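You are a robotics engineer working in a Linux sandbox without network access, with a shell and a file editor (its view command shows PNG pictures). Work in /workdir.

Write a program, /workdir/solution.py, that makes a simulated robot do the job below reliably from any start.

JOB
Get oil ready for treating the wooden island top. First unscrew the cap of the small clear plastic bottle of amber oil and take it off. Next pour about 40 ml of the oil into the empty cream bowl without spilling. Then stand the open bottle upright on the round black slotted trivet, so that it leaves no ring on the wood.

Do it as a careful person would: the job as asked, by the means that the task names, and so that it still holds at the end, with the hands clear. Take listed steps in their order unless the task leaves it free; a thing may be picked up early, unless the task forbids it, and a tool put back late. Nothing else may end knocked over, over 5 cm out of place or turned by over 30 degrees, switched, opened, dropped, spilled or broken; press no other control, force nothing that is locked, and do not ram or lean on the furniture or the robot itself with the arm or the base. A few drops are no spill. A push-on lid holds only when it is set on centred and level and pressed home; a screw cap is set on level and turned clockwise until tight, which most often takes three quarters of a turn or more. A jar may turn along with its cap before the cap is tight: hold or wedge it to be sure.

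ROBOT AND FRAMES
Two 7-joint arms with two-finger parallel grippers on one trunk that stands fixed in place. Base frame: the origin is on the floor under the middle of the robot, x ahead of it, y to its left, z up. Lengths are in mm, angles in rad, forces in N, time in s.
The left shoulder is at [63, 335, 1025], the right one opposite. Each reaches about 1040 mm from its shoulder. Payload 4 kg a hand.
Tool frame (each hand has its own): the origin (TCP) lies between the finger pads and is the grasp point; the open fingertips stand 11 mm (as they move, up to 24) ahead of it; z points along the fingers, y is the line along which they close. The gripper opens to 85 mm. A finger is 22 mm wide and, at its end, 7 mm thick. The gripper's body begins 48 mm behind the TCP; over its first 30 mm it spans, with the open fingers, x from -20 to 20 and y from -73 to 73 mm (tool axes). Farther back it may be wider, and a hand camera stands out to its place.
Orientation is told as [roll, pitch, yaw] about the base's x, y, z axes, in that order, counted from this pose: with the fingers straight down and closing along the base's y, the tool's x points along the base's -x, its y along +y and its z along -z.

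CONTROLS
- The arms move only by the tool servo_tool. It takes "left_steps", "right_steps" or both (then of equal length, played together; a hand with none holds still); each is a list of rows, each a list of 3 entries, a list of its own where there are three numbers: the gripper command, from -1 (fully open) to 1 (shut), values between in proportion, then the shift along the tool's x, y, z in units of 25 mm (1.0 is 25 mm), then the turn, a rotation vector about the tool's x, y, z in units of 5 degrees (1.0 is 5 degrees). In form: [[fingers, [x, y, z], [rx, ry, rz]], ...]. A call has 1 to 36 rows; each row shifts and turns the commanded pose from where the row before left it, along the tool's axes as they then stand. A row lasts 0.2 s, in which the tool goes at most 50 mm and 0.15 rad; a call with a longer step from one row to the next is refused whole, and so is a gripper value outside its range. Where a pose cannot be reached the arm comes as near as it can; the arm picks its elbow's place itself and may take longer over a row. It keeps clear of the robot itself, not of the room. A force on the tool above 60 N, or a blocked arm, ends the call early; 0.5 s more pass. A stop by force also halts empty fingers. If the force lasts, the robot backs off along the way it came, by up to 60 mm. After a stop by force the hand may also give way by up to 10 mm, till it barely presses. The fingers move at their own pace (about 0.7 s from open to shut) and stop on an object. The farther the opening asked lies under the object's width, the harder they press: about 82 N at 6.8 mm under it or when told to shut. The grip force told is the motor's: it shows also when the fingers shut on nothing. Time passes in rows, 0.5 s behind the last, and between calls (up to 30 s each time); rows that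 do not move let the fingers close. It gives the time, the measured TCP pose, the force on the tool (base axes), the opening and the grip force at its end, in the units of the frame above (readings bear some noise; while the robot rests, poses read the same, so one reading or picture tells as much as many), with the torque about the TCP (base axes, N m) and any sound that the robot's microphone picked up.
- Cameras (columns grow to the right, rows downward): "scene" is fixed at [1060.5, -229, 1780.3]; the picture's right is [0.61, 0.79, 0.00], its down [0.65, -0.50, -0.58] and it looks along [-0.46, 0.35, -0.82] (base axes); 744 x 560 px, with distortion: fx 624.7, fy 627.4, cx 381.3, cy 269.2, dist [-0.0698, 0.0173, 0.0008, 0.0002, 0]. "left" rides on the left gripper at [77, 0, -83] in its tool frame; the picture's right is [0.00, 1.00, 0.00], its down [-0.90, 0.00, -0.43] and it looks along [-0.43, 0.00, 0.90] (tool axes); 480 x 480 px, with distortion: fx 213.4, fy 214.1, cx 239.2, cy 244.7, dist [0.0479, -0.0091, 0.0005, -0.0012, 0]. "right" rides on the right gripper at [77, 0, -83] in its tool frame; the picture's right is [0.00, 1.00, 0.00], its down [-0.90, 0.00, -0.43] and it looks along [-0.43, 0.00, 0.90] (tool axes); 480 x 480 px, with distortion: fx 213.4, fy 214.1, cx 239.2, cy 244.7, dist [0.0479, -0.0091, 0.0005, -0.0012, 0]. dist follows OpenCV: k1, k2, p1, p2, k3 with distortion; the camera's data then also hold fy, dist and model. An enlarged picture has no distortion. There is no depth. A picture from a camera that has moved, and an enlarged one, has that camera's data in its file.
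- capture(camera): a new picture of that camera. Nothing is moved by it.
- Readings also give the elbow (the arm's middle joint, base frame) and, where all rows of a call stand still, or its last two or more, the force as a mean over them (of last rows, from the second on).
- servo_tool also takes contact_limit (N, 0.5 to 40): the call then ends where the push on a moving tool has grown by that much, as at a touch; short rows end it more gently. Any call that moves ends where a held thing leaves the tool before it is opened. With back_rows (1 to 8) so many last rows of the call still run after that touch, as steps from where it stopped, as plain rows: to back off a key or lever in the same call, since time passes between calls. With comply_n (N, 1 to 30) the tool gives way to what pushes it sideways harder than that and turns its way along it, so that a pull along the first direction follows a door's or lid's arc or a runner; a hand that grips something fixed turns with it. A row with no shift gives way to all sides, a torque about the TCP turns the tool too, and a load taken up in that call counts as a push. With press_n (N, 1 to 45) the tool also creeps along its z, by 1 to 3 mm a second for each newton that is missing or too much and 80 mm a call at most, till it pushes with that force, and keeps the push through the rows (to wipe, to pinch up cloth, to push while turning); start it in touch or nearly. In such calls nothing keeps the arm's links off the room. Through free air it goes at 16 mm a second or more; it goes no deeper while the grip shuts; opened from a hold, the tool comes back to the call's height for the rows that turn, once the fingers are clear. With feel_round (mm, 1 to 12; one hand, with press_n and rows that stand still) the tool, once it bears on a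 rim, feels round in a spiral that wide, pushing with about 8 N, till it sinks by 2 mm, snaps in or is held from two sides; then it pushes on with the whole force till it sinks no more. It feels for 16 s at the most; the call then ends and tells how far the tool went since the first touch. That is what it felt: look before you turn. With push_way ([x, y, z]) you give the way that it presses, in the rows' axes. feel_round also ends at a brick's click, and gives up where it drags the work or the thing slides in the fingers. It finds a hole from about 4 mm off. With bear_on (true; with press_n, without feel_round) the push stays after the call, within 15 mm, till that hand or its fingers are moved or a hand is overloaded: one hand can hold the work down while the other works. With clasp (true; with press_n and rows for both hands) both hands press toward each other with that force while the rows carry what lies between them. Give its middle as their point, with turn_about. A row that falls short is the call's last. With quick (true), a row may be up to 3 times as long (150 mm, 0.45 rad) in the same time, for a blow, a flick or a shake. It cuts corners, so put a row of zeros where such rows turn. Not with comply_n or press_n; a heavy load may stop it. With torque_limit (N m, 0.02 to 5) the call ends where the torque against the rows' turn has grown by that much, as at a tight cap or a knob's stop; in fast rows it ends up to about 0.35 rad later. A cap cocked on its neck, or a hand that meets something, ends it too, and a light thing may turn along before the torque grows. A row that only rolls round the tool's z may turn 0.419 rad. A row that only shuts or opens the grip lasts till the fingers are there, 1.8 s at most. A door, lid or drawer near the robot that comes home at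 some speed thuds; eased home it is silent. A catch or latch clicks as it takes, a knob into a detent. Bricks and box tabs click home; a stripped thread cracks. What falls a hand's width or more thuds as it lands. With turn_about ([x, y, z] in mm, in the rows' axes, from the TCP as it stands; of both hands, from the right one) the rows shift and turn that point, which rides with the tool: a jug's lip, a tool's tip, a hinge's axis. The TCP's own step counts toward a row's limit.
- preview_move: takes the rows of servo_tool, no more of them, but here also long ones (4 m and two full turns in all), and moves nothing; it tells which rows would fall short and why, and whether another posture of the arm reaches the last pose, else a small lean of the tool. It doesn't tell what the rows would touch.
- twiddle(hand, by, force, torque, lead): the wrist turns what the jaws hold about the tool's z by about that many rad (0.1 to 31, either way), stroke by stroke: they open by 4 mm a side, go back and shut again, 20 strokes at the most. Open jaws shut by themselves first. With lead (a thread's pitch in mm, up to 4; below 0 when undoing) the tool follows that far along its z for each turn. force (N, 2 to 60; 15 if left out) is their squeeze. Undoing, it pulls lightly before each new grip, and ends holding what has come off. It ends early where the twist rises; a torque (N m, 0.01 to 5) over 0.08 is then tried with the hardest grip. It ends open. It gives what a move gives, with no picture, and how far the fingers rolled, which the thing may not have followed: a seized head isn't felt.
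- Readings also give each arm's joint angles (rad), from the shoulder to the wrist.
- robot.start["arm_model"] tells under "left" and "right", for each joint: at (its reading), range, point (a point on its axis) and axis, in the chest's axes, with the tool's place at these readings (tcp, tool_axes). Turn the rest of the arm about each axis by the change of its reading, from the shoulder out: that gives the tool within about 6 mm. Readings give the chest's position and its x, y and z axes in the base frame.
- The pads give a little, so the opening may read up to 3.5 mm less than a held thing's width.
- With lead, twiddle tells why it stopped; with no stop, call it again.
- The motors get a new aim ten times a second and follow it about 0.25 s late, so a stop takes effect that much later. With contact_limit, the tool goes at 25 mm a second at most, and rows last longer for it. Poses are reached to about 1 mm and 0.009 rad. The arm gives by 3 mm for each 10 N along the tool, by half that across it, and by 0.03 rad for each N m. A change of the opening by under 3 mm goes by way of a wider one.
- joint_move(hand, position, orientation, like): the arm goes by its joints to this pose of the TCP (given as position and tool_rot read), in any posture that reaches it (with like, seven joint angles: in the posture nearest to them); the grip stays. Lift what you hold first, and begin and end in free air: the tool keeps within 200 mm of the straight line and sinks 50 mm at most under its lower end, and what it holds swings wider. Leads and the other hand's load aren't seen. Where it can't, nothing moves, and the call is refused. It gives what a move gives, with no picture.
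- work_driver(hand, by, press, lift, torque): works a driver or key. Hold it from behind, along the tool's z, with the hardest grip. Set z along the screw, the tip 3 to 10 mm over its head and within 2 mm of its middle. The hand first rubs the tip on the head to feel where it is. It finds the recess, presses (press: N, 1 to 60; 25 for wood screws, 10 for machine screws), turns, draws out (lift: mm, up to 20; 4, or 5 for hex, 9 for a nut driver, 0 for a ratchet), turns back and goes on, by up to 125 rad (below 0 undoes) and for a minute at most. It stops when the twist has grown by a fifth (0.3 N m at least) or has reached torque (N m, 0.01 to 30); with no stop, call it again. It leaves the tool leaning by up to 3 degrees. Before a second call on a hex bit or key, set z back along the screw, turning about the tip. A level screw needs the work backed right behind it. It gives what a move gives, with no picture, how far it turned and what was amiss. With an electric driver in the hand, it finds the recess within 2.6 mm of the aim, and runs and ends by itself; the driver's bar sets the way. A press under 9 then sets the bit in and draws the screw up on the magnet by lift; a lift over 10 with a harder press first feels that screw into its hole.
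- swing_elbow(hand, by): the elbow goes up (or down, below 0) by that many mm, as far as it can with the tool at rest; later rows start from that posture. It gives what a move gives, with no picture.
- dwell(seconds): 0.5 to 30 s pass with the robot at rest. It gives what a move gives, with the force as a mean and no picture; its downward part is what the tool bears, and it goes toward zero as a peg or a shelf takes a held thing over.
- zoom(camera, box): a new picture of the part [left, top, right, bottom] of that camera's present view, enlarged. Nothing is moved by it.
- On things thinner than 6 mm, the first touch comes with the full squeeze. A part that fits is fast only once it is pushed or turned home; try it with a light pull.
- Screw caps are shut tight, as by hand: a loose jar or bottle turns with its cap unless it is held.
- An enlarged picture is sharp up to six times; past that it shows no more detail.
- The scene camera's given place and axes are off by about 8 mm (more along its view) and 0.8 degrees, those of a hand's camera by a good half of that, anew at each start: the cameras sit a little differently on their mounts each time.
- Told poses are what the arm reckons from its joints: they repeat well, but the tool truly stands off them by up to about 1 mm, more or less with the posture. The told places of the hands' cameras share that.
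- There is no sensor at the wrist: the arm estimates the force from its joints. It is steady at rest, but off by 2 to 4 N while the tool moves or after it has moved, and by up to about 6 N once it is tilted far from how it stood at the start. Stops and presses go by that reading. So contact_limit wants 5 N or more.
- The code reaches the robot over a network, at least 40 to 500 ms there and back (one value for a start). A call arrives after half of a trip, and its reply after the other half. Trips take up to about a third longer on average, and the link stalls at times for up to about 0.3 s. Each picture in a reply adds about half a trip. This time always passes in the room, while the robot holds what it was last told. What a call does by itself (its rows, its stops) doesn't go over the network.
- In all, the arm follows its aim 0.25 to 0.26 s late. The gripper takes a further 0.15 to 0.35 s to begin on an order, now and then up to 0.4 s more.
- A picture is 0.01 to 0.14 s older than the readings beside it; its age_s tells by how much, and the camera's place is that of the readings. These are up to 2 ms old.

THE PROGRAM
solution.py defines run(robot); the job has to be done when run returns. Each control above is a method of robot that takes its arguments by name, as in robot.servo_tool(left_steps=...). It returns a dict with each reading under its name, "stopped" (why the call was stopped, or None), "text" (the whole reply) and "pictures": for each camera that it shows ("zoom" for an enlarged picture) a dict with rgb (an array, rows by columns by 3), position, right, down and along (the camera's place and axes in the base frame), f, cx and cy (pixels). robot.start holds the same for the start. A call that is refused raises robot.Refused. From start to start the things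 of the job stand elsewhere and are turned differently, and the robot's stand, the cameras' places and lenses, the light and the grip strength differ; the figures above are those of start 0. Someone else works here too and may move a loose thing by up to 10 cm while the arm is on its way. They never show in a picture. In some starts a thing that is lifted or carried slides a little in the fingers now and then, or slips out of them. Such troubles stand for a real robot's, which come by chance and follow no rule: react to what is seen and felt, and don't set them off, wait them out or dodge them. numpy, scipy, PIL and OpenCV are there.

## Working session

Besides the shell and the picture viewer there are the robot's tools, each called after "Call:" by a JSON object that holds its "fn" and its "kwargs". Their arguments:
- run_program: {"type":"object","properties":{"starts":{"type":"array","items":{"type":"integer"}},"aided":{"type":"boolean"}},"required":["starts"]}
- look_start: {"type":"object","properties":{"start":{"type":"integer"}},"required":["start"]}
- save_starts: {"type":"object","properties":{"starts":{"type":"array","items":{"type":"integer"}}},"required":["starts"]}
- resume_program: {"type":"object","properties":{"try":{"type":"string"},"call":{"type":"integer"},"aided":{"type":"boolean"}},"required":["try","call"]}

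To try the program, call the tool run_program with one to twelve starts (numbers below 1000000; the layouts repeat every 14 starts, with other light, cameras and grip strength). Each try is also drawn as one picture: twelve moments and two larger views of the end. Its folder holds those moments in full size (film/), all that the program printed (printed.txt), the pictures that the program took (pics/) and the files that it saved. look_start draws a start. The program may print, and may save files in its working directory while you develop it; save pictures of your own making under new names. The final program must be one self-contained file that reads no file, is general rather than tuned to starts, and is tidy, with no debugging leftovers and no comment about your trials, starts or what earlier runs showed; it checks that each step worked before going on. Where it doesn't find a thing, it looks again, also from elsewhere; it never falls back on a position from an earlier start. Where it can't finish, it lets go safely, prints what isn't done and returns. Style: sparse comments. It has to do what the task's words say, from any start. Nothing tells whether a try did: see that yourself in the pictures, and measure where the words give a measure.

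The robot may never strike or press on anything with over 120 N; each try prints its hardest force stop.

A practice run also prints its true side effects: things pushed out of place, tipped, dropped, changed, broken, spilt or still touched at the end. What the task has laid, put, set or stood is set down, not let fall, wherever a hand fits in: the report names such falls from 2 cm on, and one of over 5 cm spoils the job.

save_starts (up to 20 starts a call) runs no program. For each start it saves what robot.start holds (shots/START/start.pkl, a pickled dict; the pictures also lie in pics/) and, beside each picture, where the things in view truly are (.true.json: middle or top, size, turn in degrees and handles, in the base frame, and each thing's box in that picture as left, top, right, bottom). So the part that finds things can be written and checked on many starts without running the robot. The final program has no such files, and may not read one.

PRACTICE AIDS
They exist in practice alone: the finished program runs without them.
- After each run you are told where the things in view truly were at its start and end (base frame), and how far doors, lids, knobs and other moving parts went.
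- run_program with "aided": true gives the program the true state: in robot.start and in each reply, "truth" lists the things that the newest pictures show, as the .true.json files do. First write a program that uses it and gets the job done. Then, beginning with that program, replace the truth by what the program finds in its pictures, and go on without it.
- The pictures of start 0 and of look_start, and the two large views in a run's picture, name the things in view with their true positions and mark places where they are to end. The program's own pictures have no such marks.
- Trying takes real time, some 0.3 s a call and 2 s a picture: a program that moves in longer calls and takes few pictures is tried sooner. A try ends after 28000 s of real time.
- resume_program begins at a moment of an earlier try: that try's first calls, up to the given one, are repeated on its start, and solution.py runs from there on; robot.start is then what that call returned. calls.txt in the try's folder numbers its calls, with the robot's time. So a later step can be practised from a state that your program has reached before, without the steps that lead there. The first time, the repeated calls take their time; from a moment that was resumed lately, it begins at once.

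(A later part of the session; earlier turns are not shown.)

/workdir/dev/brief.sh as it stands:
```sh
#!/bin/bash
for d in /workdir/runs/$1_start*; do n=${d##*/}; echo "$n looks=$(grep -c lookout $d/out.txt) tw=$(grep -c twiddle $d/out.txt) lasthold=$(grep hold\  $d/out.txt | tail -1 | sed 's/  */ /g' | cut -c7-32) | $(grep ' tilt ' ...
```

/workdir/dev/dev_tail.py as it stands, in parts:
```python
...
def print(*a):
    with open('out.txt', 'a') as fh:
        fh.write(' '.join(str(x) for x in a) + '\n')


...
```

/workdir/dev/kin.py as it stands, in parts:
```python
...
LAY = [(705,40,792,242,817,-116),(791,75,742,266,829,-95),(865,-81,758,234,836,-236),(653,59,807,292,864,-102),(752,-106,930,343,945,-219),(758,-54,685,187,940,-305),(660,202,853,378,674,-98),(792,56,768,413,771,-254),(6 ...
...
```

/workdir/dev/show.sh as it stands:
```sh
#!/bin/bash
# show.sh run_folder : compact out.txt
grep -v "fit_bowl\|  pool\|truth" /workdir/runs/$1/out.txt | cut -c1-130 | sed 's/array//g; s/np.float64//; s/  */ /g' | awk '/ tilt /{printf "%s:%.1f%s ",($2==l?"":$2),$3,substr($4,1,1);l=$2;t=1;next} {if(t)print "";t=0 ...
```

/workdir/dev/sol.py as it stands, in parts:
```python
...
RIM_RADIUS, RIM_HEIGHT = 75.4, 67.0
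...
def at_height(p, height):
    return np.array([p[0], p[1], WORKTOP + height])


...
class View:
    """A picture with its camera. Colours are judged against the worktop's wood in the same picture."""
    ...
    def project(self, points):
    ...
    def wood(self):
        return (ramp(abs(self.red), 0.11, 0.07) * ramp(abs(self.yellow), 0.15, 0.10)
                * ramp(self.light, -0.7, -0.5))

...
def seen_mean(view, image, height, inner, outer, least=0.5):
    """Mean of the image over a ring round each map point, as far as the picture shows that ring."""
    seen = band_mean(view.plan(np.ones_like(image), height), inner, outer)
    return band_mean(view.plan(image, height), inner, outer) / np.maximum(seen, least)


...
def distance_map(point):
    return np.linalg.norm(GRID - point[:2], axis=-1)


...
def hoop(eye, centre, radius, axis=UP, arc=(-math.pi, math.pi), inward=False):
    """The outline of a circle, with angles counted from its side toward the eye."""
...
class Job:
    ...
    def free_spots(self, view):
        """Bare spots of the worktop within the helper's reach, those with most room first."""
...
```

Call:
{"fn": "run_program", "kwargs": {"starts": [116,130,144,112,113,114,115,117,118,119,120,121]}}

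```text
start 116: the program ran to its end; ended at 254 s after 107 calls; force stops 0; side effects: none; picture: runs/020_start116/film.png
truly, at the start (base frame, mm): block oil bottle middle [752.0, -106.0, 989.0], turned 88.0 degrees; prep bowl middle [930.0, 343.0, 949.0], turned 67.0 degrees; trivet top [945.0, -219.0, 933.0], turned 169.0 degrees
truly, at the end (base frame, mm): block oil bottle middle [924.0, -205.0, 1007.0], turned 95.0 degrees; prep bowl middle [930.0, 343.0, 949.0], turned 67.0 degrees; trivet top [945.0, -219.0, 933.0], turned 169.0 degrees; lid middle [694.0, -153.0, 923.0], turned -110.0 degrees; wooden spoon middle [774.0, -430.0, 923.0], turned 92.0 degrees; trivet middle [945.0, -219.0, 924.0], turned 169.0 degrees; turner middle [804.0, -652.0, 1063.0], turned 90.0 degrees; slotted spoon middle [783.0, -669.0, 1061.0], turned 97.0 degrees; wooden spatula middle [828.0, -678.0, 1051.0], turned 78.0 degrees; kitchen scale middle [994.0, -500.0, 924.0], turned 90.0 degrees; egg middle [1108.0, -9.0, 943.0], turned -132.0 degrees; egg bowl middle [1104.0, 10.0, 949.0], turned 0.0 degrees; egg middle [1108.0, 34.0, 944.0], turned -160.0 degrees; kitchen scale tare button middle [1080.0, -445.0, 934.0], slid to -0.0 (shut 0.0, open 2.0); utensil crock middle [804.0, -710.0, 988.0], turned 0.0 degrees; cloth drawer middle [810.0, -532.0, 770.0], slid to 0.0 (shut 0.0, open 470.0)
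truly, parts that move: gadget drawer slides from 0 (shut) to 470 (open) mm: 0 at the start, 0 to 0 on the way, 0 at the end; cloth drawer slides from 0 (shut) to 470 (open) mm: 0 at the start, 0 to 0 on the way, 0 at the end; kitchen scale tare button slides from 0 (shut) to 2 (open) mm: -0 at the start, -0 to -0 on the way, -0 at the end

start 130: the program ran to its end; ended at 280 s after 116 calls; force stops 0; side effects: none; picture: runs/020_start130/film.png
truly, at the start (base frame, mm): block oil bottle middle [752.0, -106.0, 989.0], turned 88.0 degrees; prep bowl middle [930.0, 343.0, 949.0], turned 67.0 degrees; trivet top [945.0, -219.0, 933.0], turned 169.0 degrees
truly, at the end (base frame, mm): block oil bottle middle [923.0, -209.0, 1007.0], turned 88.0 degrees; prep bowl middle [930.0, 343.0, 949.0], turned 67.0 degrees; trivet top [945.0, -219.0, 933.0], turned 169.0 degrees; lid middle [691.0, -136.0, 923.0], turned -101.0 degrees; trivet middle [945.0, -219.0, 924.0], turned 169.0 degrees; wooden spoon middle [774.0, -430.0, 923.0], turned 92.0 degrees; turner middle [804.0, -652.0, 1063.0], turned 90.0 degrees; slotted spoon middle [783.0, -669.0, 1061.0], turned 97.0 degrees; wooden spatula middle [828.0, -678.0, 1051.0], turned 78.0 degrees; kitchen scale middle [994.0, -500.0, 924.0], turned 90.0 degrees; egg middle [1108.0, -9.0, 943.0], turned -132.0 degrees; egg bowl middle [1104.0, 10.0, 949.0], turned 0.0 degrees; egg middle [1108.0, 34.0, 944.0], turned -160.0 degrees; kitchen scale tare button middle [1080.0, -445.0, 934.0], slid to -0.0 (shut 0.0, open 2.0); utensil crock middle [804.0, -710.0, 988.0], turned 0.0 degrees
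truly, parts that move: gadget drawer slides from 0 (shut) to 470 (open) mm: 0 at the start, 0 to 0 on the way, 0 at the end; cloth drawer slides from 0 (shut) to 470 (open) mm: 0 at the start, 0 to 0 on the way, 0 at the end; kitchen scale tare button slides from 0 (shut) to 2 (open) mm: -0 at the start, -0 to -0 on the way, -0 at the end

start 144: the program ran to its end; ended at 233 s after 110 calls; force stops 0; side effects: none; picture: runs/020_start144/film.png
truly, at the start (base frame, mm): block oil bottle middle [752.0, -106.0, 989.0], turned 88.0 degrees; prep bowl middle [930.0, 343.0, 949.0], turned 67.0 degrees; trivet top [945.0, -219.0, 933.0], turned 169.0 degrees
truly, at the end (base frame, mm): block oil bottle middle [926.0, -202.0, 1007.0], turned 89.0 degrees; prep bowl middle [930.0, 343.0, 949.0], turned 67.0 degrees; trivet top [945.0, -219.0, 933.0], turned 169.0 degrees; lid middle [707.0, -200.0, 923.0], turned -107.0 degrees; trivet middle [945.0, -219.0, 924.0], turned 169.0 degrees; wooden spoon middle [774.0, -430.0, 923.0], turned 92.0 degrees; turner middle [804.0, -652.0, 1063.0], turned 90.0 degrees; wooden spatula middle [828.0, -678.0, 1051.0], turned 78.0 degrees; slotted spoon middle [783.0, -669.0, 1061.0], turned 97.0 degrees; kitchen scale middle [994.0, -500.0, 924.0], turned 90.0 degrees; egg middle [1108.0, -9.0, 943.0], turned -132.0 degrees; egg bowl middle [1104.0, 10.0, 949.0], turned 0.0 degrees; kitchen scale tare button middle [1080.0, -445.0, 934.0], slid to -0.0 (shut 0.0, open 2.0); egg middle [1108.0, 34.0, 944.0], turned -160.0 degrees; utensil crock middle [804.0, -710.0, 988.0], turned 0.0 degrees
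truly, parts that move: gadget drawer slides from 0 (shut) to 470 (open) mm: 0 at the start, 0 to 0 on the way, 0 at the end; kitchen scale tare button slides from 0 (shut) to 2 (open) mm: -0 at the start, -0 to -0 on the way, -0 at the end

start 112: the program ran to its end; ended at 236 s after 104 calls; force stops 0; side effects: none; picture: runs/020_start112/film.png
truly, at the start (base frame, mm): block oil bottle middle [705.0, 40.0, 989.0], turned 25.0 degrees; prep bowl middle [792.0, 242.0, 949.0], turned 68.0 degrees; trivet top [817.0, -116.0, 933.0], turned -90.0 degrees; lid middle [705.0, 40.0, 1058.0], turned 25.0 degrees
truly, at the end (base frame, mm): block oil bottle middle [819.0, -115.0, 1007.0], turned 22.0 degrees; prep bowl middle [792.0, 242.0, 949.0], turned 68.0 degrees; trivet top [817.0, -116.0, 933.0], turned -90.0 degrees; trivet middle [817.0, -116.0, 924.0], turned -90.0 degrees; lid middle [684.0, -374.0, 923.0], turned 171.0 degrees; wooden spoon middle [780.0, -380.0, 923.0], turned 92.0 degrees; turner middle [810.0, -602.0, 1063.0], turned 90.0 degrees; slotted spoon middle [789.0, -619.0, 1061.0], turned 97.0 degrees; gadget drawer middle [806.0, 146.0, 769.0], slid to 0.0 (shut 0.0, open 470.0); wooden spatula middle [834.0, -628.0, 1051.0], turned 78.0 degrees
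truly, parts that move: gadget drawer slides from 0 (shut) to 470 (open) mm: 0 at the start, 0 to 0 on the way, 0 at the end; cloth drawer slides from 0 (shut) to 470 (open) mm: 0 at the start, 0 to 0 on the way, 0 at the end; kitchen scale tare button slides from 0 (shut) to 2 (open) mm: -0 at the start, -0 to -0 on the way, -0 at the end

start 113: the program ran to its end; ended at 233 s after 104 calls; force stops 0; side effects: none; picture: runs/020_start113/film.png
truly, at the start (base frame, mm): block oil bottle middle [791.0, 75.0, 989.0], turned 22.0 degrees; prep bowl middle [742.0, 266.0, 949.0], turned 129.0 degrees; trivet top [829.0, -95.0, 933.0], turned 172.0 degrees
truly, at the end (base frame, mm): block oil bottle middle [831.0, -97.0, 1007.0], turned 16.0 degrees; prep bowl middle [742.0, 266.0, 949.0], turned 129.0 degrees; trivet top [829.0, -95.0, 933.0], turned 172.0 degrees; lid middle [696.0, -229.0, 923.0], turned 174.0 degrees; trivet middle [829.0, -95.0, 924.0], turned 172.0 degrees; wooden spoon middle [777.0, -430.0, 923.0], turned 92.0 degrees
truly, parts that move: gadget drawer slides from 0 (shut) to 470 (open) mm: 0 at the start, 0 to 0 on the way, 0 at the end; kitchen scale tare button slides from 0 (shut) to 2 (open) mm: -0 at the start, -0 to -0 on the way, -0 at the end

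start 114: the program ran to its end; ended at 236 s after 122 calls; force stops 0; side effects: none; picture: runs/020_start114/film.png
truly, at the start (base frame, mm): block oil bottle middle [865.0, -81.0, 989.0], turned 175.0 degrees; prep bowl middle [758.0, 234.0, 949.0], turned 123.0 degrees; trivet top [836.0, -236.0, 933.0], turned -16.0 degrees
truly, at the end (base frame, mm): block oil bottle middle [836.0, -234.0, 1007.0], turned 158.0 degrees; prep bowl middle [758.0, 234.0, 949.0], turned 123.0 degrees; trivet top [836.0, -236.0, 933.0], turned -16.0 degrees; lid middle [703.0, -180.0, 923.0], turned -33.0 degrees; wooden spoon middle [680.0, -399.0, 923.0], turned 92.0 degrees; trivet middle [836.0, -236.0, 924.0], turned -16.0 degrees; turner middle [710.0, -621.0, 1063.0], turned 90.0 degrees; slotted spoon middle [689.0, -638.0, 1061.0], turned 97.0 degrees; wooden spatula middle [734.0, -647.0, 1051.0], turned 78.0 degrees; kitchen scale middle [900.0, -469.0, 924.0], turned 90.0 degrees; utensil crock middle [710.0, -679.0, 988.0], turned 0.0 degrees; egg middle [1014.0, 22.0, 943.0], turned -132.0 degrees; kitchen scale tare button middle [986.0, -414.0, 934.0], slid to -0.0 (shut 0.0, open 2.0); egg bowl middle [1010.0, 41.0, 949.0], turned 0.0 degrees; egg middle [1014.0, 65.0, 944.0], turned -160.0 degrees
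truly, parts that move: gadget drawer slides from 0 (shut) to 470 (open) mm: 0 at the start, 0 to 0 on the way, 0 at the end; kitchen scale tare button slides from 0 (shut) to 2 (open) mm: -0 at the start, -0 to -0 on the way, -0 at the end

start 115: the program ran to its end; ended at 222 s after 112 calls; force stops 0; side effects: none; picture: runs/020_start115/film.png
truly, at the start (base frame, mm): block oil bottle middle [653.0, 59.0, 989.0], turned 127.0 degrees; prep bowl middle [807.0, 292.0, 949.0], turned 112.0 degrees; trivet top [864.0, -102.0, 933.0], turned -43.0 degrees; lid middle [653.0, 59.0, 1058.0], turned 127.0 degrees
truly, at the end (base frame, mm): block oil bottle middle [866.0, -103.0, 1007.0], turned 137.0 degrees; prep bowl middle [807.0, 292.0, 949.0], turned 112.0 degrees; trivet top [864.0, -102.0, 933.0], turned -43.0 degrees; trivet middle [864.0, -102.0, 924.0], turned -43.0 degrees; lid middle [702.0, -191.0, 923.0], turned -64.0 degrees; wooden spoon middle [768.0, -430.0, 923.0], turned 92.0 degrees; gadget drawer middle [806.0, 96.0, 769.0], slid to 0.0 (shut 0.0, open 470.0); egg bowl middle [1098.0, 10.0, 949.0], turned 0.0 degrees; egg middle [1102.0, -9.0, 943.0], turned -132.0 degrees; egg middle [1102.0, 34.0, 944.0], turned -160.0 degrees; turner middle [798.0, -652.0, 1063.0], turned 90.0 degrees; slotted spoon middle [777.0, -669.0, 1061.0], turned 97.0 degrees; kitchen scale middle [988.0, -500.0, 924.0], turned 90.0 degrees; wooden spatula middle [822.0, -678.0, 1051.0], turned 78.0 degrees
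truly, parts that move: gadget drawer slides from 0 (shut) to 470 (open) mm: 0 at the start, 0 to 0 on the way, 0 at the end; cloth drawer slides from 0 (shut) to 470 (open) mm: 0 at the start, 0 to 0 on the way, 0 at the end; kitchen scale tare button slides from 0 (shut) to 2 (open) mm: -0 at the start, -0 to -0 on the way, -0 at the end

start 117: the program ran to its end; ended at 209 s after 106 calls; force stops 0; side effects: none; picture: runs/020_start117/film.png
truly, at the start (base frame, mm): block oil bottle middle [758.0, -54.0, 989.0], turned 84.0 degrees; prep bowl middle [685.0, 187.0, 949.0], turned 126.0 degrees; trivet top [940.0, -305.0, 933.0], turned -179.0 degrees; lid middle [758.0, -54.0, 1058.0], turned 84.0 degrees
truly, at the end (base frame, mm): block oil bottle middle [939.0, -306.0, 1007.0], turned 65.0 degrees; prep bowl middle [685.0, 187.0, 949.0], turned 126.0 degrees; trivet top [940.0, -305.0, 933.0], turned -179.0 degrees; wooden spoon middle [739.0, -430.0, 923.0], turned 92.0 degrees; trivet middle [940.0, -305.0, 924.0], turned -179.0 degrees; kitchen scale middle [959.0, -500.0, 924.0], turned 90.0 degrees; egg middle [1073.0, -9.0, 943.0], turned -132.0 degrees; kitchen scale tare button middle [1045.0, -445.0, 934.0], slid to -0.0 (shut 0.0, open 2.0); egg bowl middle [1069.0, 10.0, 949.0], turned 0.0 degrees; turner middle [769.0, -652.0, 1063.0], turned 90.0 degrees; egg middle [1073.0, 34.0, 944.0], turned -160.0 degrees; slotted spoon middle [748.0, -669.0, 1061.0], turned 97.0 degrees
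truly, parts that move: gadget drawer slides from 0 (shut) to 470 (open) mm: 0 at the start, 0 to 0 on the way, 0 at the end; kitchen scale tare button slides from 0 (shut) to 2 (open) mm: -0 at the start, -0 to -0 on the way, -0 at the end; cloth drawer slides from 0 (shut) to 470 (open) mm: 0 at the start, 0 to 0 on the way, 0 at the end

start 118: the program ran to its end; ended at 244 s after 110 calls; force stops 0; side effects: none; picture: runs/020_start118/film.png
truly, at the start (base frame, mm): block oil bottle middle [660.0, 202.0, 989.0], turned -129.0 degrees; prep bowl middle [853.0, 378.0, 949.0], turned 57.0 degrees; trivet top [674.0, -98.0, 933.0], turned 73.0 degrees; lid middle [660.0, 202.0, 1058.0], turned -129.0 degrees; trivet middle [674.0, -98.0, 924.0], turned 73.0 degrees
truly, at the end (base frame, mm): block oil bottle middle [675.0, -100.0, 1007.0], turned -128.0 degrees; prep bowl middle [853.0, 378.0, 949.0], turned 57.0 degrees; trivet top [674.0, -98.0, 933.0], turned 73.0 degrees; trivet middle [674.0, -98.0, 924.0], turned 73.0 degrees; wooden spoon middle [639.0, -380.0, 923.0], turned 92.0 degrees; lid middle [720.0, -288.0, 923.0], turned 32.0 degrees; turner middle [669.0, -602.0, 1063.0], turned 90.0 degrees
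truly, parts that move: gadget drawer slides from 0 (shut) to 470 (open) mm: 0 at the start, 0 to 0 on the way, 0 at the end; kitchen scale tare button slides from 0 (shut) to 2 (open) mm: -0 at the start, -0 to -0 on the way, -0 at the end; cloth drawer slides from 0 (shut) to 470 (open) mm: 0 at the start, 0 to 0 on the way, 0 at the end

start 119: the program ran to its end; ended at 234 s after 106 calls; force stops 0; side effects: none; picture: runs/020_start119/film.png
truly, at the start (base frame, mm): block oil bottle middle [792.0, 56.0, 989.0], turned 90.0 degrees; prep bowl middle [768.0, 413.0, 949.0], turned -23.0 degrees; trivet top [771.0, -254.0, 933.0], turned -25.0 degrees
truly, at the end (base frame, mm): block oil bottle middle [774.0, -259.0, 1007.0], turned 68.0 degrees; prep bowl middle [768.0, 413.0, 949.0], turned -23.0 degrees; trivet top [771.0, -254.0, 933.0], turned -25.0 degrees; lid middle [673.0, -92.0, 923.0], turned -108.0 degrees; trivet middle [771.0, -254.0, 924.0], turned -25.0 degrees; wooden spoon middle [605.0, -430.0, 923.0], turned 92.0 degrees; egg middle [939.0, -9.0, 943.0], turned -132.0 degrees; egg bowl middle [935.0, 10.0, 949.0], turned 0.0 degrees; kitchen scale middle [825.0, -500.0, 924.0], turned 90.0 degrees; egg middle [939.0, 34.0, 944.0], turned -160.0 degrees; utensil crock middle [635.0, -710.0, 988.0], turned 0.0 degrees; kitchen scale tare button middle [911.0, -445.0, 934.0], slid to -0.0 (shut 0.0, open 2.0)
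truly, parts that move: gadget drawer slides from 0 (shut) to 470 (open) mm: 0 at the start, 0 to 0 on the way, 0 at the end; kitchen scale tare button slides from 0 (shut) to 2 (open) mm: -0 at the start, -0 to -0 on the way, -0 at the end

start 120: the program ran to its end; ended at 281 s after 116 calls; force stops 0; side effects: none; picture: runs/020_start120/film.png
truly, at the start (base frame, mm): block oil bottle middle [661.0, 11.0, 989.0], turned 48.0 degrees; prep bowl middle [793.0, 387.0, 949.0], turned 113.0 degrees; trivet top [821.0, -220.0, 933.0], turned 31.0 degrees; lid middle [661.0, 11.0, 1058.0], turned 48.0 degrees
truly, at the end (base frame, mm): block oil bottle middle [821.0, -216.0, 1007.0], turned 53.0 degrees; prep bowl middle [793.0, 387.0, 949.0], turned 113.0 degrees; trivet top [821.0, -220.0, 933.0], turned 31.0 degrees; lid middle [676.0, -92.0, 923.0], turned -129.0 degrees; trivet middle [821.0, -220.0, 924.0], turned 31.0 degrees; wooden spoon middle [646.0, -380.0, 923.0], turned 92.0 degrees; turner middle [676.0, -602.0, 1063.0], turned 90.0 degrees; slotted spoon middle [655.0, -619.0, 1061.0], turned 97.0 degrees; wooden spatula middle [700.0, -628.0, 1051.0], turned 78.0 degrees; kitchen scale middle [866.0, -450.0, 924.0], turned 90.0 degrees; egg middle [980.0, 41.0, 943.0], turned -132.0 degrees; egg bowl middle [976.0, 60.0, 949.0], turned 0.0 degrees; utensil crock middle [676.0, -660.0, 988.0], turned 0.0 degrees; kitchen scale tare button middle [952.0, -395.0, 934.0], slid to -0.0 (shut 0.0, open 2.0); egg middle [980.0, 84.0, 944.0], turned -160.0 degrees
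truly, parts that move: gadget drawer slides from 0 (shut) to 470 (open) mm: 0 at the start, 0 to 0 on the way, 0 at the end; kitchen scale tare button slides from 0 (shut) to 2 (open) mm: -0 at the start, -0 to -0 on the way, -0 at the end; cloth drawer slides from 0 (shut) to 470 (open) mm: 0 at the start, 0 to 0 on the way, 0 at the end

start 121: the program ran to its end; ended at 119 s after 59 calls; force stops 0; side effects: block oil/cap is still touched; picture: runs/020_start121/film.png
truly, at the start (base frame, mm): block oil bottle middle [500.0, -2.0, 989.0], turned -169.0 degrees; prep bowl middle [746.0, 212.0, 949.0], turned 35.0 degrees; trivet top [661.0, -223.0, 933.0], turned -67.0 degrees; lid middle [500.0, -2.0, 1058.0], turned -169.0 degrees; wooden spoon middle [481.0, -430.0, 923.0], turned 92.0 degrees; trivet middle [661.0, -223.0, 924.0], turned -67.0 degrees
truly, at the end (base frame, mm): block oil bottle middle [658.0, -224.0, 1007.0], turned -140.0 degrees; prep bowl middle [746.0, 212.0, 949.0], turned 35.0 degrees; trivet top [661.0, -223.0, 933.0], turned -67.0 degrees; lid middle [470.0, -318.0, 1175.0], turned 40.0 degrees; trivet middle [661.0, -223.0, 924.0], turned -67.0 degrees; wooden spoon middle [481.0, -430.0, 923.0], turned 92.0 degrees; egg middle [815.0, -9.0, 943.0], turned -132.0 degrees; egg bowl middle [811.0, 10.0, 949.0], turned 0.0 degrees; egg middle [815.0, 34.0, 944.0], turned -160.0 degrees; turner middle [511.0, -652.0, 1063.0], turned 90.0 degrees; slotted spoon middle [490.0, -669.0, 1061.0], turned 97.0 degrees; wooden spatula middle [535.0, -678.0, 1051.0], turned 78.0 degrees; kitchen scale middle [701.0, -500.0, 924.0], turned 90.0 degrees; rice cup middle [940.0, -170.0, 965.0], turned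 0.0 degrees; kitchen scale tare button middle [787.0, -445.0, 934.0], slid to -0.0 (shut 0.0, open 2.0); utensil crock middle [511.0, -710.0, 988.0], turned 0.0 degrees
truly, parts that move: gadget drawer slides from 0 (shut) to 470 (open) mm: 0 at the start, 0 to 0 on the way, 0 at the end; kitchen scale tare button slides from 0 (shut) to 2 (open) mm: -0 at the start, -0 to -0 on the way, -0 at the end
```

```bash
cd /workdir/dev; ./brief.sh 020; ./show.sh 020_start121; cut -c1-220 ../runs/020_start121/log.txt | sed -n 20,45p; ls ../runs/020_start121/pics; grep -h "  down" ../runs/020*/out.txt
```

```text
020_start112 looks=1 tw=1 lasthold=[ 63. 1.1 -14.5] 12.8 ['0. | 82.68:17.0(4) 84.97:35.2(3) 85.72:41.0(3)  | 
020_start113 looks=1 tw=1 lasthold=[ 55.6 0. -17.7] 17.3 ['0. | 82.34:10.7(4) 84.49:28.3(3) 85.56:38.0(3)  | 
020_start114 looks=2 tw=1 lasthold=[ 52.9 0.6 -19.1] 19.0 ['0 | 82.36:7.5(3) 84.63:26.3(4) 86.07:37.5(4)  | 
020_start115 looks=1 tw=1 lasthold=[ 56.8 1. -19.1] 17.0 ['0. | 82.54:19.9(6) 84.63:36.0(5) 85.25:37.6(3)  | 
020_start116 looks=1 tw=1 lasthold=[ 62.9 -0.1 -17.5] 12.5 [' | 82.98:16.6(4) 84.91:32.9(3) 85.77:41.6(4)  | 
020_start117 looks=1 tw=1 lasthold=[ 63.3 -0.8 -10.8] 10.9 [' | 82.85:8.3(3) 85.20:35.7(5) 85.61:38.0(3)  | 
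020_start118 looks=1 tw=1 lasthold=[ 62.9 -0.5 -13.9] 11.5 [' | 82.77:17.5(5) 84.53:31.9(2) 84.55:32.5(1) 84.54:32.5(1) 85.64:40.7(4)  | 
020_start119 looks=1 tw=1 lasthold=[ 62.6 -0. -15.9] 13.3 ['0 | 82.40:7.5(1) 82.42:11.1(3) 84.52:26.8(3) 86.07:42.9(4)  | 
020_start120 looks=1 tw=1 lasthold=[ 62. 1.1 -11.2] 10.7 ['0. | 82.57:18.4(5) 84.61:35.2(4) 85.23:36.3(3) 85.68:38.3(3)  | 
020_start121 looks=1 tw=1 lasthold=[ 63.9 -1.6 -10.8] 11.3 [' |  | Stopped: there is no free spot for the cap. Not done: take the cap off; pour the oil; stand the bott;While letting go: there is no free spot for the cap.;
020_start130 looks=1 tw=1 lasthold=[ 58.3 -1.6 -10.4] 11.3 [' | 82.78:16.0(4) 84.78:35.6(5) 85.25:36.6(3) 85.61:38.7(3)  | 
020_start144 looks=1 tw=1 lasthold=[ 61. 0.5 -13.7] 12.4 ['0. | 82.87:18.8(5) 84.83:36.8(5) 85.25:37.2(3)  | 
holder left [496. 8. 915.] [740. 220. 915.] [ 648. -212. 915.] [([-4.6, 2.6, -0.9]), ([-0.1, -0.6, 7.5])]
 lookout [508. -4. 915.] -72 -37 [740. 208. 915.]
 cap [501.5 1.8 915.4] 0.75
 cap [499.9 4.5 915.2] 0.52
 cap [501.1 -1. 914.4] 0.75
 cap [500.9 -1.3 914.5] 0.65
 cap [504.1 -4.8 913.4] 0.72
 hold [ 63. -1.2 -13.3] 8.2 ['0.89'] 53.1
 hold [ 64.4 -1.2 -12.6] 12.2 ['0.76'] 53.1
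 hold [ 63.7 -0.7 -11.9] 12.0 ['0.85'] 53.1
 twiddle it has come off its thread and is still held 29.2 3
 hold [ 63.8 -1.2 -10. ] 11.9 ['0.29', '0.89'] 53.1
 hold [63.5 -1.8 -9.9] 11.5 ['0.71'] 53.1
Stopped: there is no free spot for the cap. Not done: take the cap off; pour the oil; stand the bottle on the trivet.
While letting go: there is no free spot for the cap.
 hold [ 63.6 -1.6 -12.1] 11.0 ['0.91'] 53.1
 found trivet [ 660. -220. 915.]
 fit_trivet [ 660.3 -223.4 916.6] 1.00
 hold [ 63.9 -1.6 -10.8] 11.3 ['0.90'] 53.1
 fit_trivet [ 660.8 -223.3 915. ] 0.70
 down True [-0.4 0.2 -0.4]
 fit_trivet [ 660. -223.2 917.1] 0.67
 standing [ 2.5 -2.7 -2.4] 0.90
20 zoom {'camera': 'left', 'box': [86, 50, 364, 328]} []
21 servo_tool t=34.3 left [648.6, -39.3, 1075.5] q=[0.679, 0.611, 0.14, 2.056, -0.03, -1.04, 0.206] F=[-3.7, 6.6, -3.5] w=53.1 None | []
22 zoom {'camera': 'left', 'box': [87, 45, 364, 322]} []
23 servo_tool t=38.2 right [614.4, -58.7, 1203.0] q=[0.571, 0.581, 0.36, 0.607, -0.253, 1.66, 0.103] F=[0.3, -2.2, -0.1] w=85.3 None | []
24 servo_tool t=39.7 right [623.8, -53.2, 1164.4] q=[0.588, 0.576, 0.353, 0.749, -0.243, 1.527, 0.115] F=[0.6, -1.1, 0.9] w=48.3 None | []
25 twiddle t=66.4 right [620.4, -56.8, 1172.4] q=[0.34, 0.588, -0.276, 0.703, 0.169, 1.555, 2.728] F=[1.0, -1.5, 0.6] w=29.2 it has come off its thread and is still held | []
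26 servo_tool t=69.7 right [608.6, -63.1, 1215.6] q=[0.361, 0.6, -0.272, 0.534, 0.176, 1.712, 2.742] F=[0.2, 0.0, -1.1] w=29.2 None | []
27 zoom {'camera': 'left', 'box': [90, 49, 364, 322]} []
28 servo_tool t=74.2 right [608.6, -63.6, 1215.3] q=[0.532, 0.581, 0.278, 0.557, -0.202, 1.71, 0.133] F=[0.0, -1.0, -0.5] w=29.2 None | []
29 servo_tool t=76.5 right [599.6, -249.7, 1130.5] q=[0.538, 0.195, 0.421, 1.513, -0.01, 0.93, -0.14] F=[1.4, -0.4, -0.3] w=29.2 None | []
30 servo_tool t=81.6 left [652.5, 395.1, 1083.3] q=[-0.089, 0.368, 0.302, 2.262, 0.606, -0.967, -0.389] F=[-4.3, 7.2, -5.1] w=53.1 None | []
31 zoom {'camera': 'left', 'box': [92, 51, 359, 318]} []
32 servo_tool t=83.2 right [599.4, -250.3, 1130.3] q=[0.532, 0.195, 0.421, 1.513, -0.014, 0.93, -0.134] F=[0.7, -0.7, 0.0] w=29.2 None | []
33 capture {'camera': 'right'} []
34 servo_tool t=85.3 right [600.5, -119.9, 1129.3] q=[0.789, 0.312, 0.421, 1.368, 0.091, 1.005, -0.447] F=[0.9, -0.1, 0.7] w=29.2 None | []
35 capture {'camera': 'right'} []
36 servo_tool t=88.0 right [599.5, -340.3, 1130.5] q=[0.34, 0.176, 0.454, 1.539, -0.148, 0.923, 0.145] F=[0.4, 0.0, -0.2] w=29.2 None | []
37 capture {'camera': 'right'} []
38 servo_tool t=89.9 right [601.1, -249.2, 1130.2] q=[0.527, 0.199, 0.407, 1.511, -0.005, 0.929, -0.148] F=[1.2, -1.1, -0.5] w=29.2 None | []
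39 capture {'camera': 'right'} []
40 servo_tool t=92.0 right [599.1, -120.7, 1129.1] q=[0.787, 0.305, 0.414, 1.377, 0.099, 1.0, -0.457] F=[0.3, -1.8, -0.3] w=29.2 None | []
41 capture {'camera': 'right'} []
42 servo_tool t=94.7 right [600.9, -339.4, 1130.8] q=[0.333, 0.18, 0.447, 1.534, -0.152, 0.925, 0.143] F=[0.7, 0.0, 0.4] w=29.2 None | []
43 capture {'camera': 'right'} []
44 servo_tool t=97.2 right [429.9, -335.2, 1195.9] q=[0.445, -0.262, 0.319, 1.717, 0.152, 1.155, -0.129] F=[0.7, -1.5, 0.1] w=29.2 None | []
45 servo_tool t=103.1 left [512.1, -88.6, 1077.8] q=[0.716, 0.389, -0.03, 2.243, 0.005, -0.859, 0.003] F=[-1.5, 8.0, -1.9] w=53.1 None | []
000_left.json
000_left.png
000_right.json
000_right.png
000_scene.json
000_scene.png
009_left.json
009_left.png
010_zoom.json
010_zoom.png
013_zoom.json
013_zoom.png
015_zoom.json
015_zoom.png
017_zoom.json
017_zoom.png
020_zoom.json
020_zoom.png
022_zoom.json
022_zoom.png
024_zoom.json
024_zoom.png
027_zoom.json
027_zoom.png
034_zoom.json
034_zoom.png
040_zoom.json
040_zoom.png
042_right.json
042_right.png
044_right.json
044_right.png
047_right.json
047_right.png
049_right.json
049_right.png
051_right.json
051_right.png
054_right.json
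054_right.png
058_zoom.json
058_zoom.png
060_zoom.json
060_zoom.png
061_zoom.json
061_zoom.png
064_zoom.json
064_zoom.png
065_zoom.json
065_zoom.png
068_zoom.json
068_zoom.png
072_zoom.json
072_zoom.png
  down True [ 0.2 -0.6 -0.4]
  down True [-0.   0.1  0.2]
  down True [-0.4 -0.1 -0.3]
  down True [ 0.5 -0.2 -0. ]
  down True [ 0.3 -0.1  0.3]
  down True [ 0.  -0.  -0.9]
  down True [-0.5 -0.8  0.3]
  down True [-0.  -0.2 -0.4]
  down True [ 0.2 -0.2 -1.3]
  down True [-0.4  0.2 -0.4]
  down False [ 0.4 -0.9 -5.6]
  down False [ 1.1 -0.1 -1.6]
```

View /workdir/runs/020_start121/film.png

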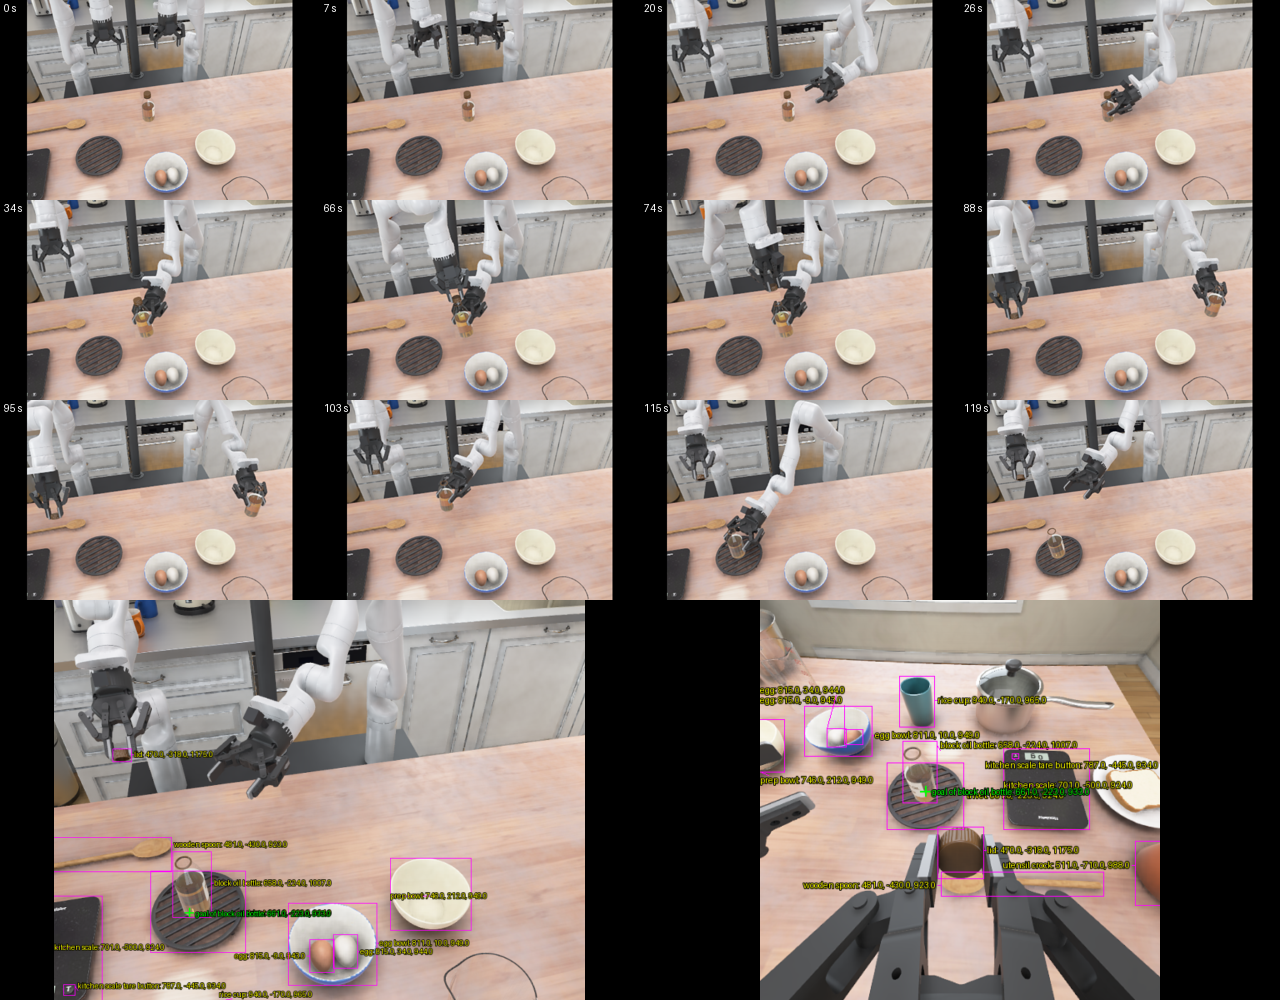

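```bash
cd /workdir/dev; cat pick.py; cat > t_spot.py <<'E'
import sys, json, numpy as np, cv2
from PIL import Image
from sol import *
def load(p):
    d=json.load(open(p[:-4]+'.json')); d['rgb']=np.array(Image.open(p).convert('RGB')); return d
tiles=[]
for p in sys.argv[1:]:
    pic=load(p); v=View(pic); w=v.wood()
    bare=np.minimum(seen_mean(v,w,0,0,48,1),seen_mean(v,w,RIM_HEIGHT,0,40,1))
    sh=np.array([63,-335 if 'right' in p else 335,1025.]); reach=distance_map(sh)
    m=np.dstack([bare*255,((reach>450)&(reach<660))*80,(bare>0.85)*255]).astype(np.uint8)[:150][::-1,::-1]
    m=cv2.resize(m,None,fx=480/350,fy=480/350); m=np.vstack([m,np.zeros((480-m.shape[0],480,3),np.uint8)])
    print(p,bare[(reach>450)&(reach<660)].max(), np.median(v.light), )
    tiles.append(np.hstack([pic['rgb'],np.dstack([w*255]*3).astype(np.uint8),m]))
Image.fromarray(np.vstack(tiles)).save('/tmp/spot.png')
E
cat ../runs/020_start121/pics/042_right.json | head -c 600; python3 t_spot.py ../runs/020_start121/pics/04[247]_right.png
```

```text
"""pick.py run camera kind -> picture files, with truth from log.txt"""
import sys,glob,re,json
def pictures(run):
    files=sorted(f for f in glob.glob(run+'/pics/*.png') if '/000_' not in f)
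    lines=[l for l in open(run+'/log.txt') if l.split()[1] in ('zoom','capture')]
    return list(zip(files,lines))
def holds(run):
    out=[]
    for f,l in pictures(run):
        m=re.search(r"'box': \[(\d+), (\d+), (\d+), (\d+)\]",l)
        if m and int(m[3])-int(m[1])>240 and abs(int(m[1])+int(m[3])-480)<30: out.append((f,l))
    return out
if __name__=='__main__':
    for r in sys.argv[1:]:
        print(' '.join(f for f,l in holds(r)))
{"position": [624.5, -250.6, 1240.9], "right": [0.0026, -1.0, -0.0026], "down": [-0.9971, -0.0025, -0.0761], "along": [0.0761, 0.0027, -0.9971], "f": 213.4, "cx": 239.2, "cy": 244.7, "fy": 214.1, "dist": [0.0479, -0.0091, 0.0005, -0.0012, 0], "model": "radial", "age_s": 0.046}../runs/020_start121/pics/042_right.png 0.6559176 0.1669681
../runs/020_start121/pics/044_right.png 0.68748623 0.21751022
../runs/020_start121/pics/047_right.png 0.9468766 -0.031505346
```

View /tmp/spot.png

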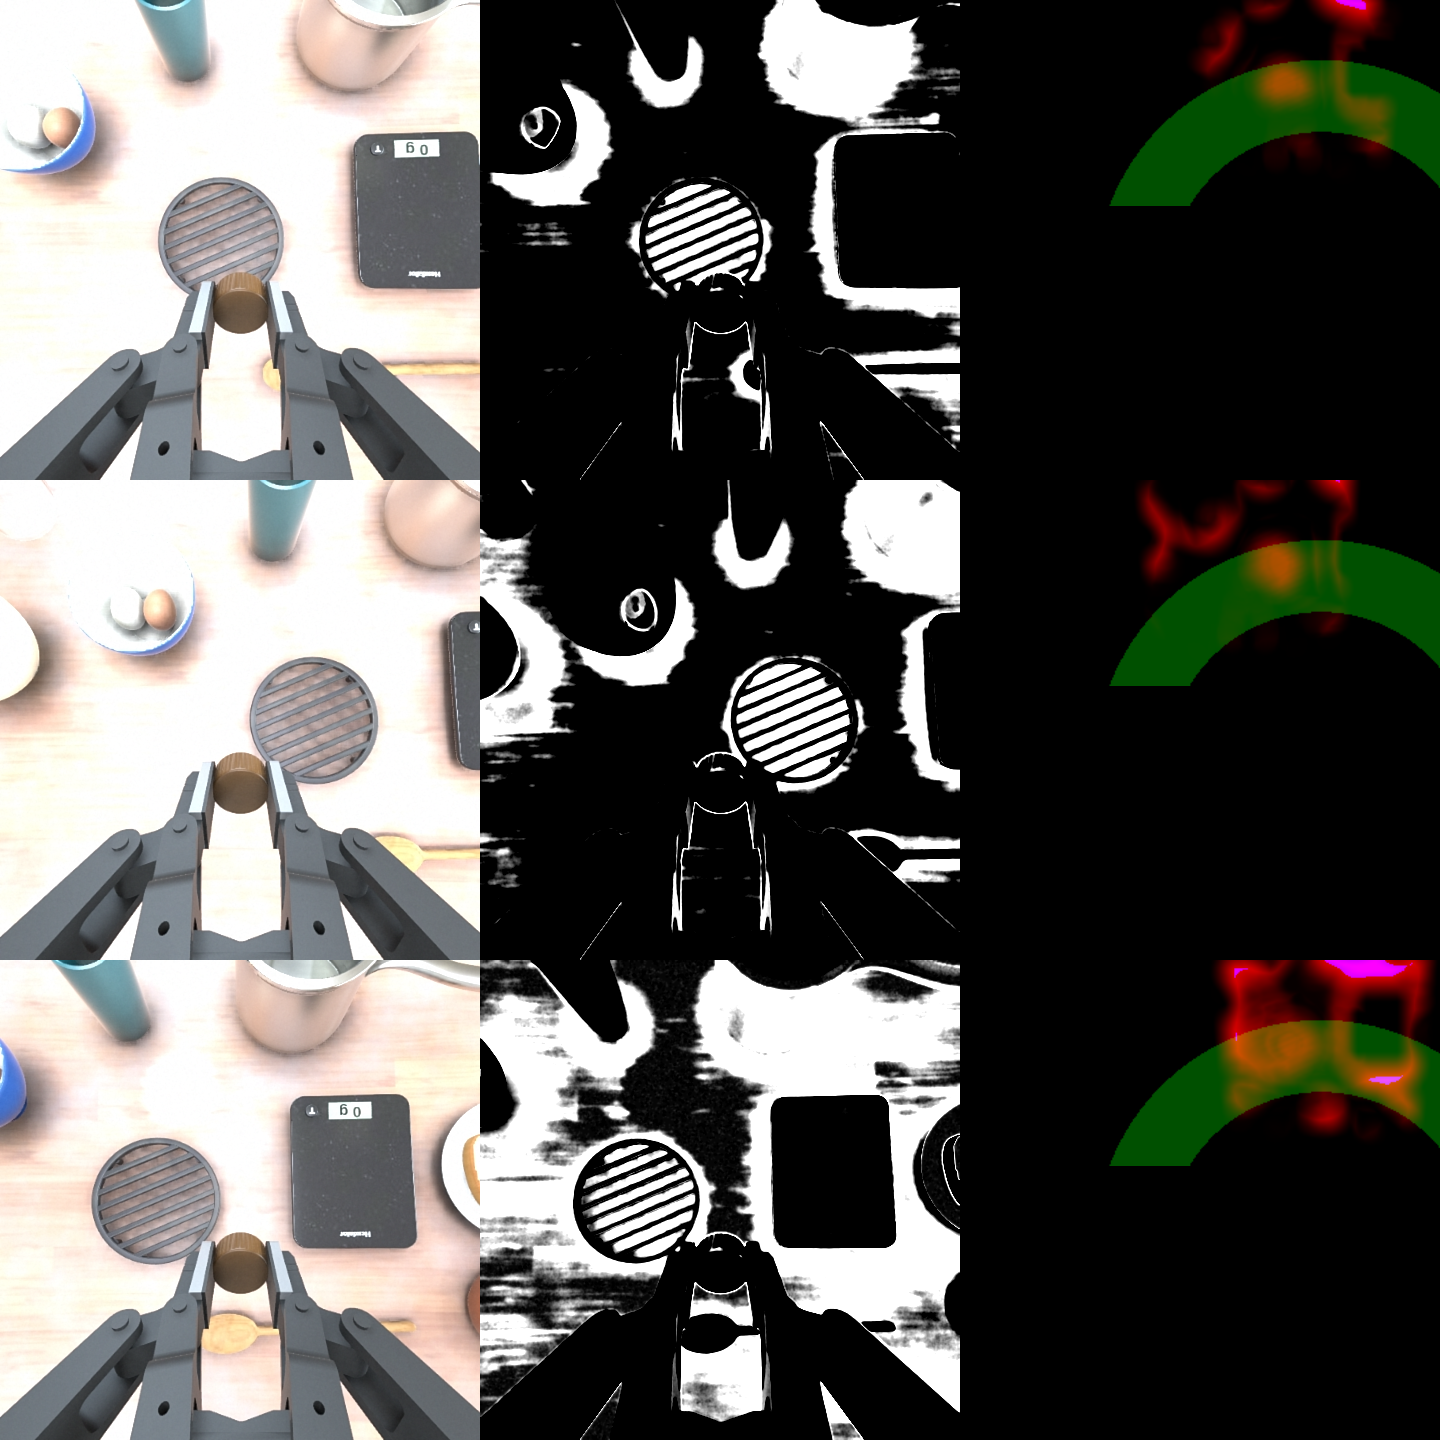

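```bash
cd /workdir/dev; cat > t_spot2.py <<'E'
import sys, json, pickle, types, numpy as np, cv2
from PIL import Image
from sol import *
import sol
from kin import LAY
import importlib; importlib.reload(sol)
from sol import *
tiles=[]
for n in range(60):
    st=pickle.load(open('/workdir/shots/%d/start.pkl'%n,'rb')); v=View(st['pictures']['scene'])
    lay=LAY[n%14]; j=Job.__new__(Job)
    sg=1 if n%14!=5 else -1
    j.holder=types.SimpleNamespace(shoulder=np.array([63,335.*sg,1025]),tcp=np.array([lay[2]-100,sg*max(sg*(lay[3]+170*sg),280),1080.]))
    j.helper=types.SimpleNamespace(shoulder=np.array([63,-335.*sg,1025]))
    j.bottle,j.bowl,j.trivet=[at_height(lay[i:i+2],0) for i in (0,2,4)]
    spots=j.free_spots(v)
    print(n,n%14,len(spots),[tuple(s[:2].astype(int).tolist()) for s in spots[:2]])
    im=st['pictures']['scene']['rgb'].copy()
    for k,s in enumerate(spots[:2]):
        cv2.polylines(im,[v.project(hoop(v.eye,s,48)[:,0]).astype(np.int32)],True,(255,0,0) if k==0 else (0,0,255),2)
    tiles.append(cv2.resize(im,(372,280)))
for k in range(3):
    Image.fromarray(np.vstack([np.hstack(tiles[i:i+4]) for i in range(20*k,20*k+20,4)])).save('/tmp/spots%d.png'%k)
E
python3 t_spot2.py | paste - - | cut -c1-150
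```

```text
0 0 4 [(696, -376), (700, -272)]	1 1 3 [(696, -240), (704, -320)]
2 2 2 [(684, -112), (680, -192)]	3 3 4 [(696, -216), (688, -136)]
4 4 5 [(692, -208), (696, -288)]	5 5 5 [(700, 476), (684, 556)]
6 6 1 [(700, -312)]	7 7 3 [(660, -128), (656, -48)]
8 8 3 [(688, -132), (696, -212)]	9 9 13 [(440, 144), (520, 116)]
10 10 3 [(720, -280), (628, -184)]	11 11 3 [(688, -184), (676, -264)]
12 12 4 [(684, -140), (692, -376)]	13 13 1 [(652, -112)]
14 0 4 [(680, -324), (692, -244)]	15 1 5 [(684, -208), (688, -376)]
16 2 2 [(684, -112), (664, -192)]	17 3 4 [(700, -192), (704, -276)]
18 4 5 [(684, -376), (668, -72)]	19 5 1 [(680, 368)]
20 6 2 [(716, -252), (712, -344)]	21 7 3 [(680, -156), (668, -76)]
22 8 5 [(684, -112), (700, -376)]	23 9 14 [(440, 144), (520, 136)]
24 10 1 [(720, -376)]	25 11 4 [(708, -220), (684, -300)]
26 12 3 [(676, -104), (644, -180)]	27 13 2 [(668, -96), (720, -364)]
28 0 4 [(684, -256), (684, -176)]	29 1 4 [(664, -244), (664, -324)]
30 2 3 [(692, -140), (672, -220)]	31 3 5 [(688, -208), (688, -288)]
32 4 4 [(676, -376), (664, -64)]	33 5 2 [(692, 368), (648, 436)]
34 6 0 []	35 7 4 [(676, -96), (648, -172)]
36 8 4 [(688, -124), (708, -376)]	37 9 13 [(500, 140), (468, -136)]
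38 10 5 [(640, -372), (640, -244)]	39 11 4 [(684, -212), (676, -292)]
40 12 2 [(700, -368), (680, -140)]	41 13 2 [(640, -96), (624, -4)]
42 0 4 [(708, -256), (700, -164)]	43 1 5 [(708, -252), (716, -332)]
44 2 4 [(680, -104), (652, -180)]	45 3 4 [(672, -252), (672, -172)]
46 4 4 [(672, -376), (672, -88)]	47 5 7 [(688, 492), (676, 576)]
48 6 2 [(720, -276), (700, -356)]	49 7 4 [(680, -104), (656, -184)]
50 8 1 [(688, -124)]	51 9 14 [(472, -144), (620, -36)]
52 10 1 [(672, -188)]	53 11 2 [(680, -224), (680, -144)]
54 12 3 [(668, -84), (704, -356)]	55 13 2 [(668, -112), (644, -24)]
56 0 4 [(688, -376), (684, -296)]	57 1 5 [(668, -228), (664, -308)]
58 2 2 [(680, -104), (664, -184)]	59 3 4 [(672, -180), (660, -56)]
```

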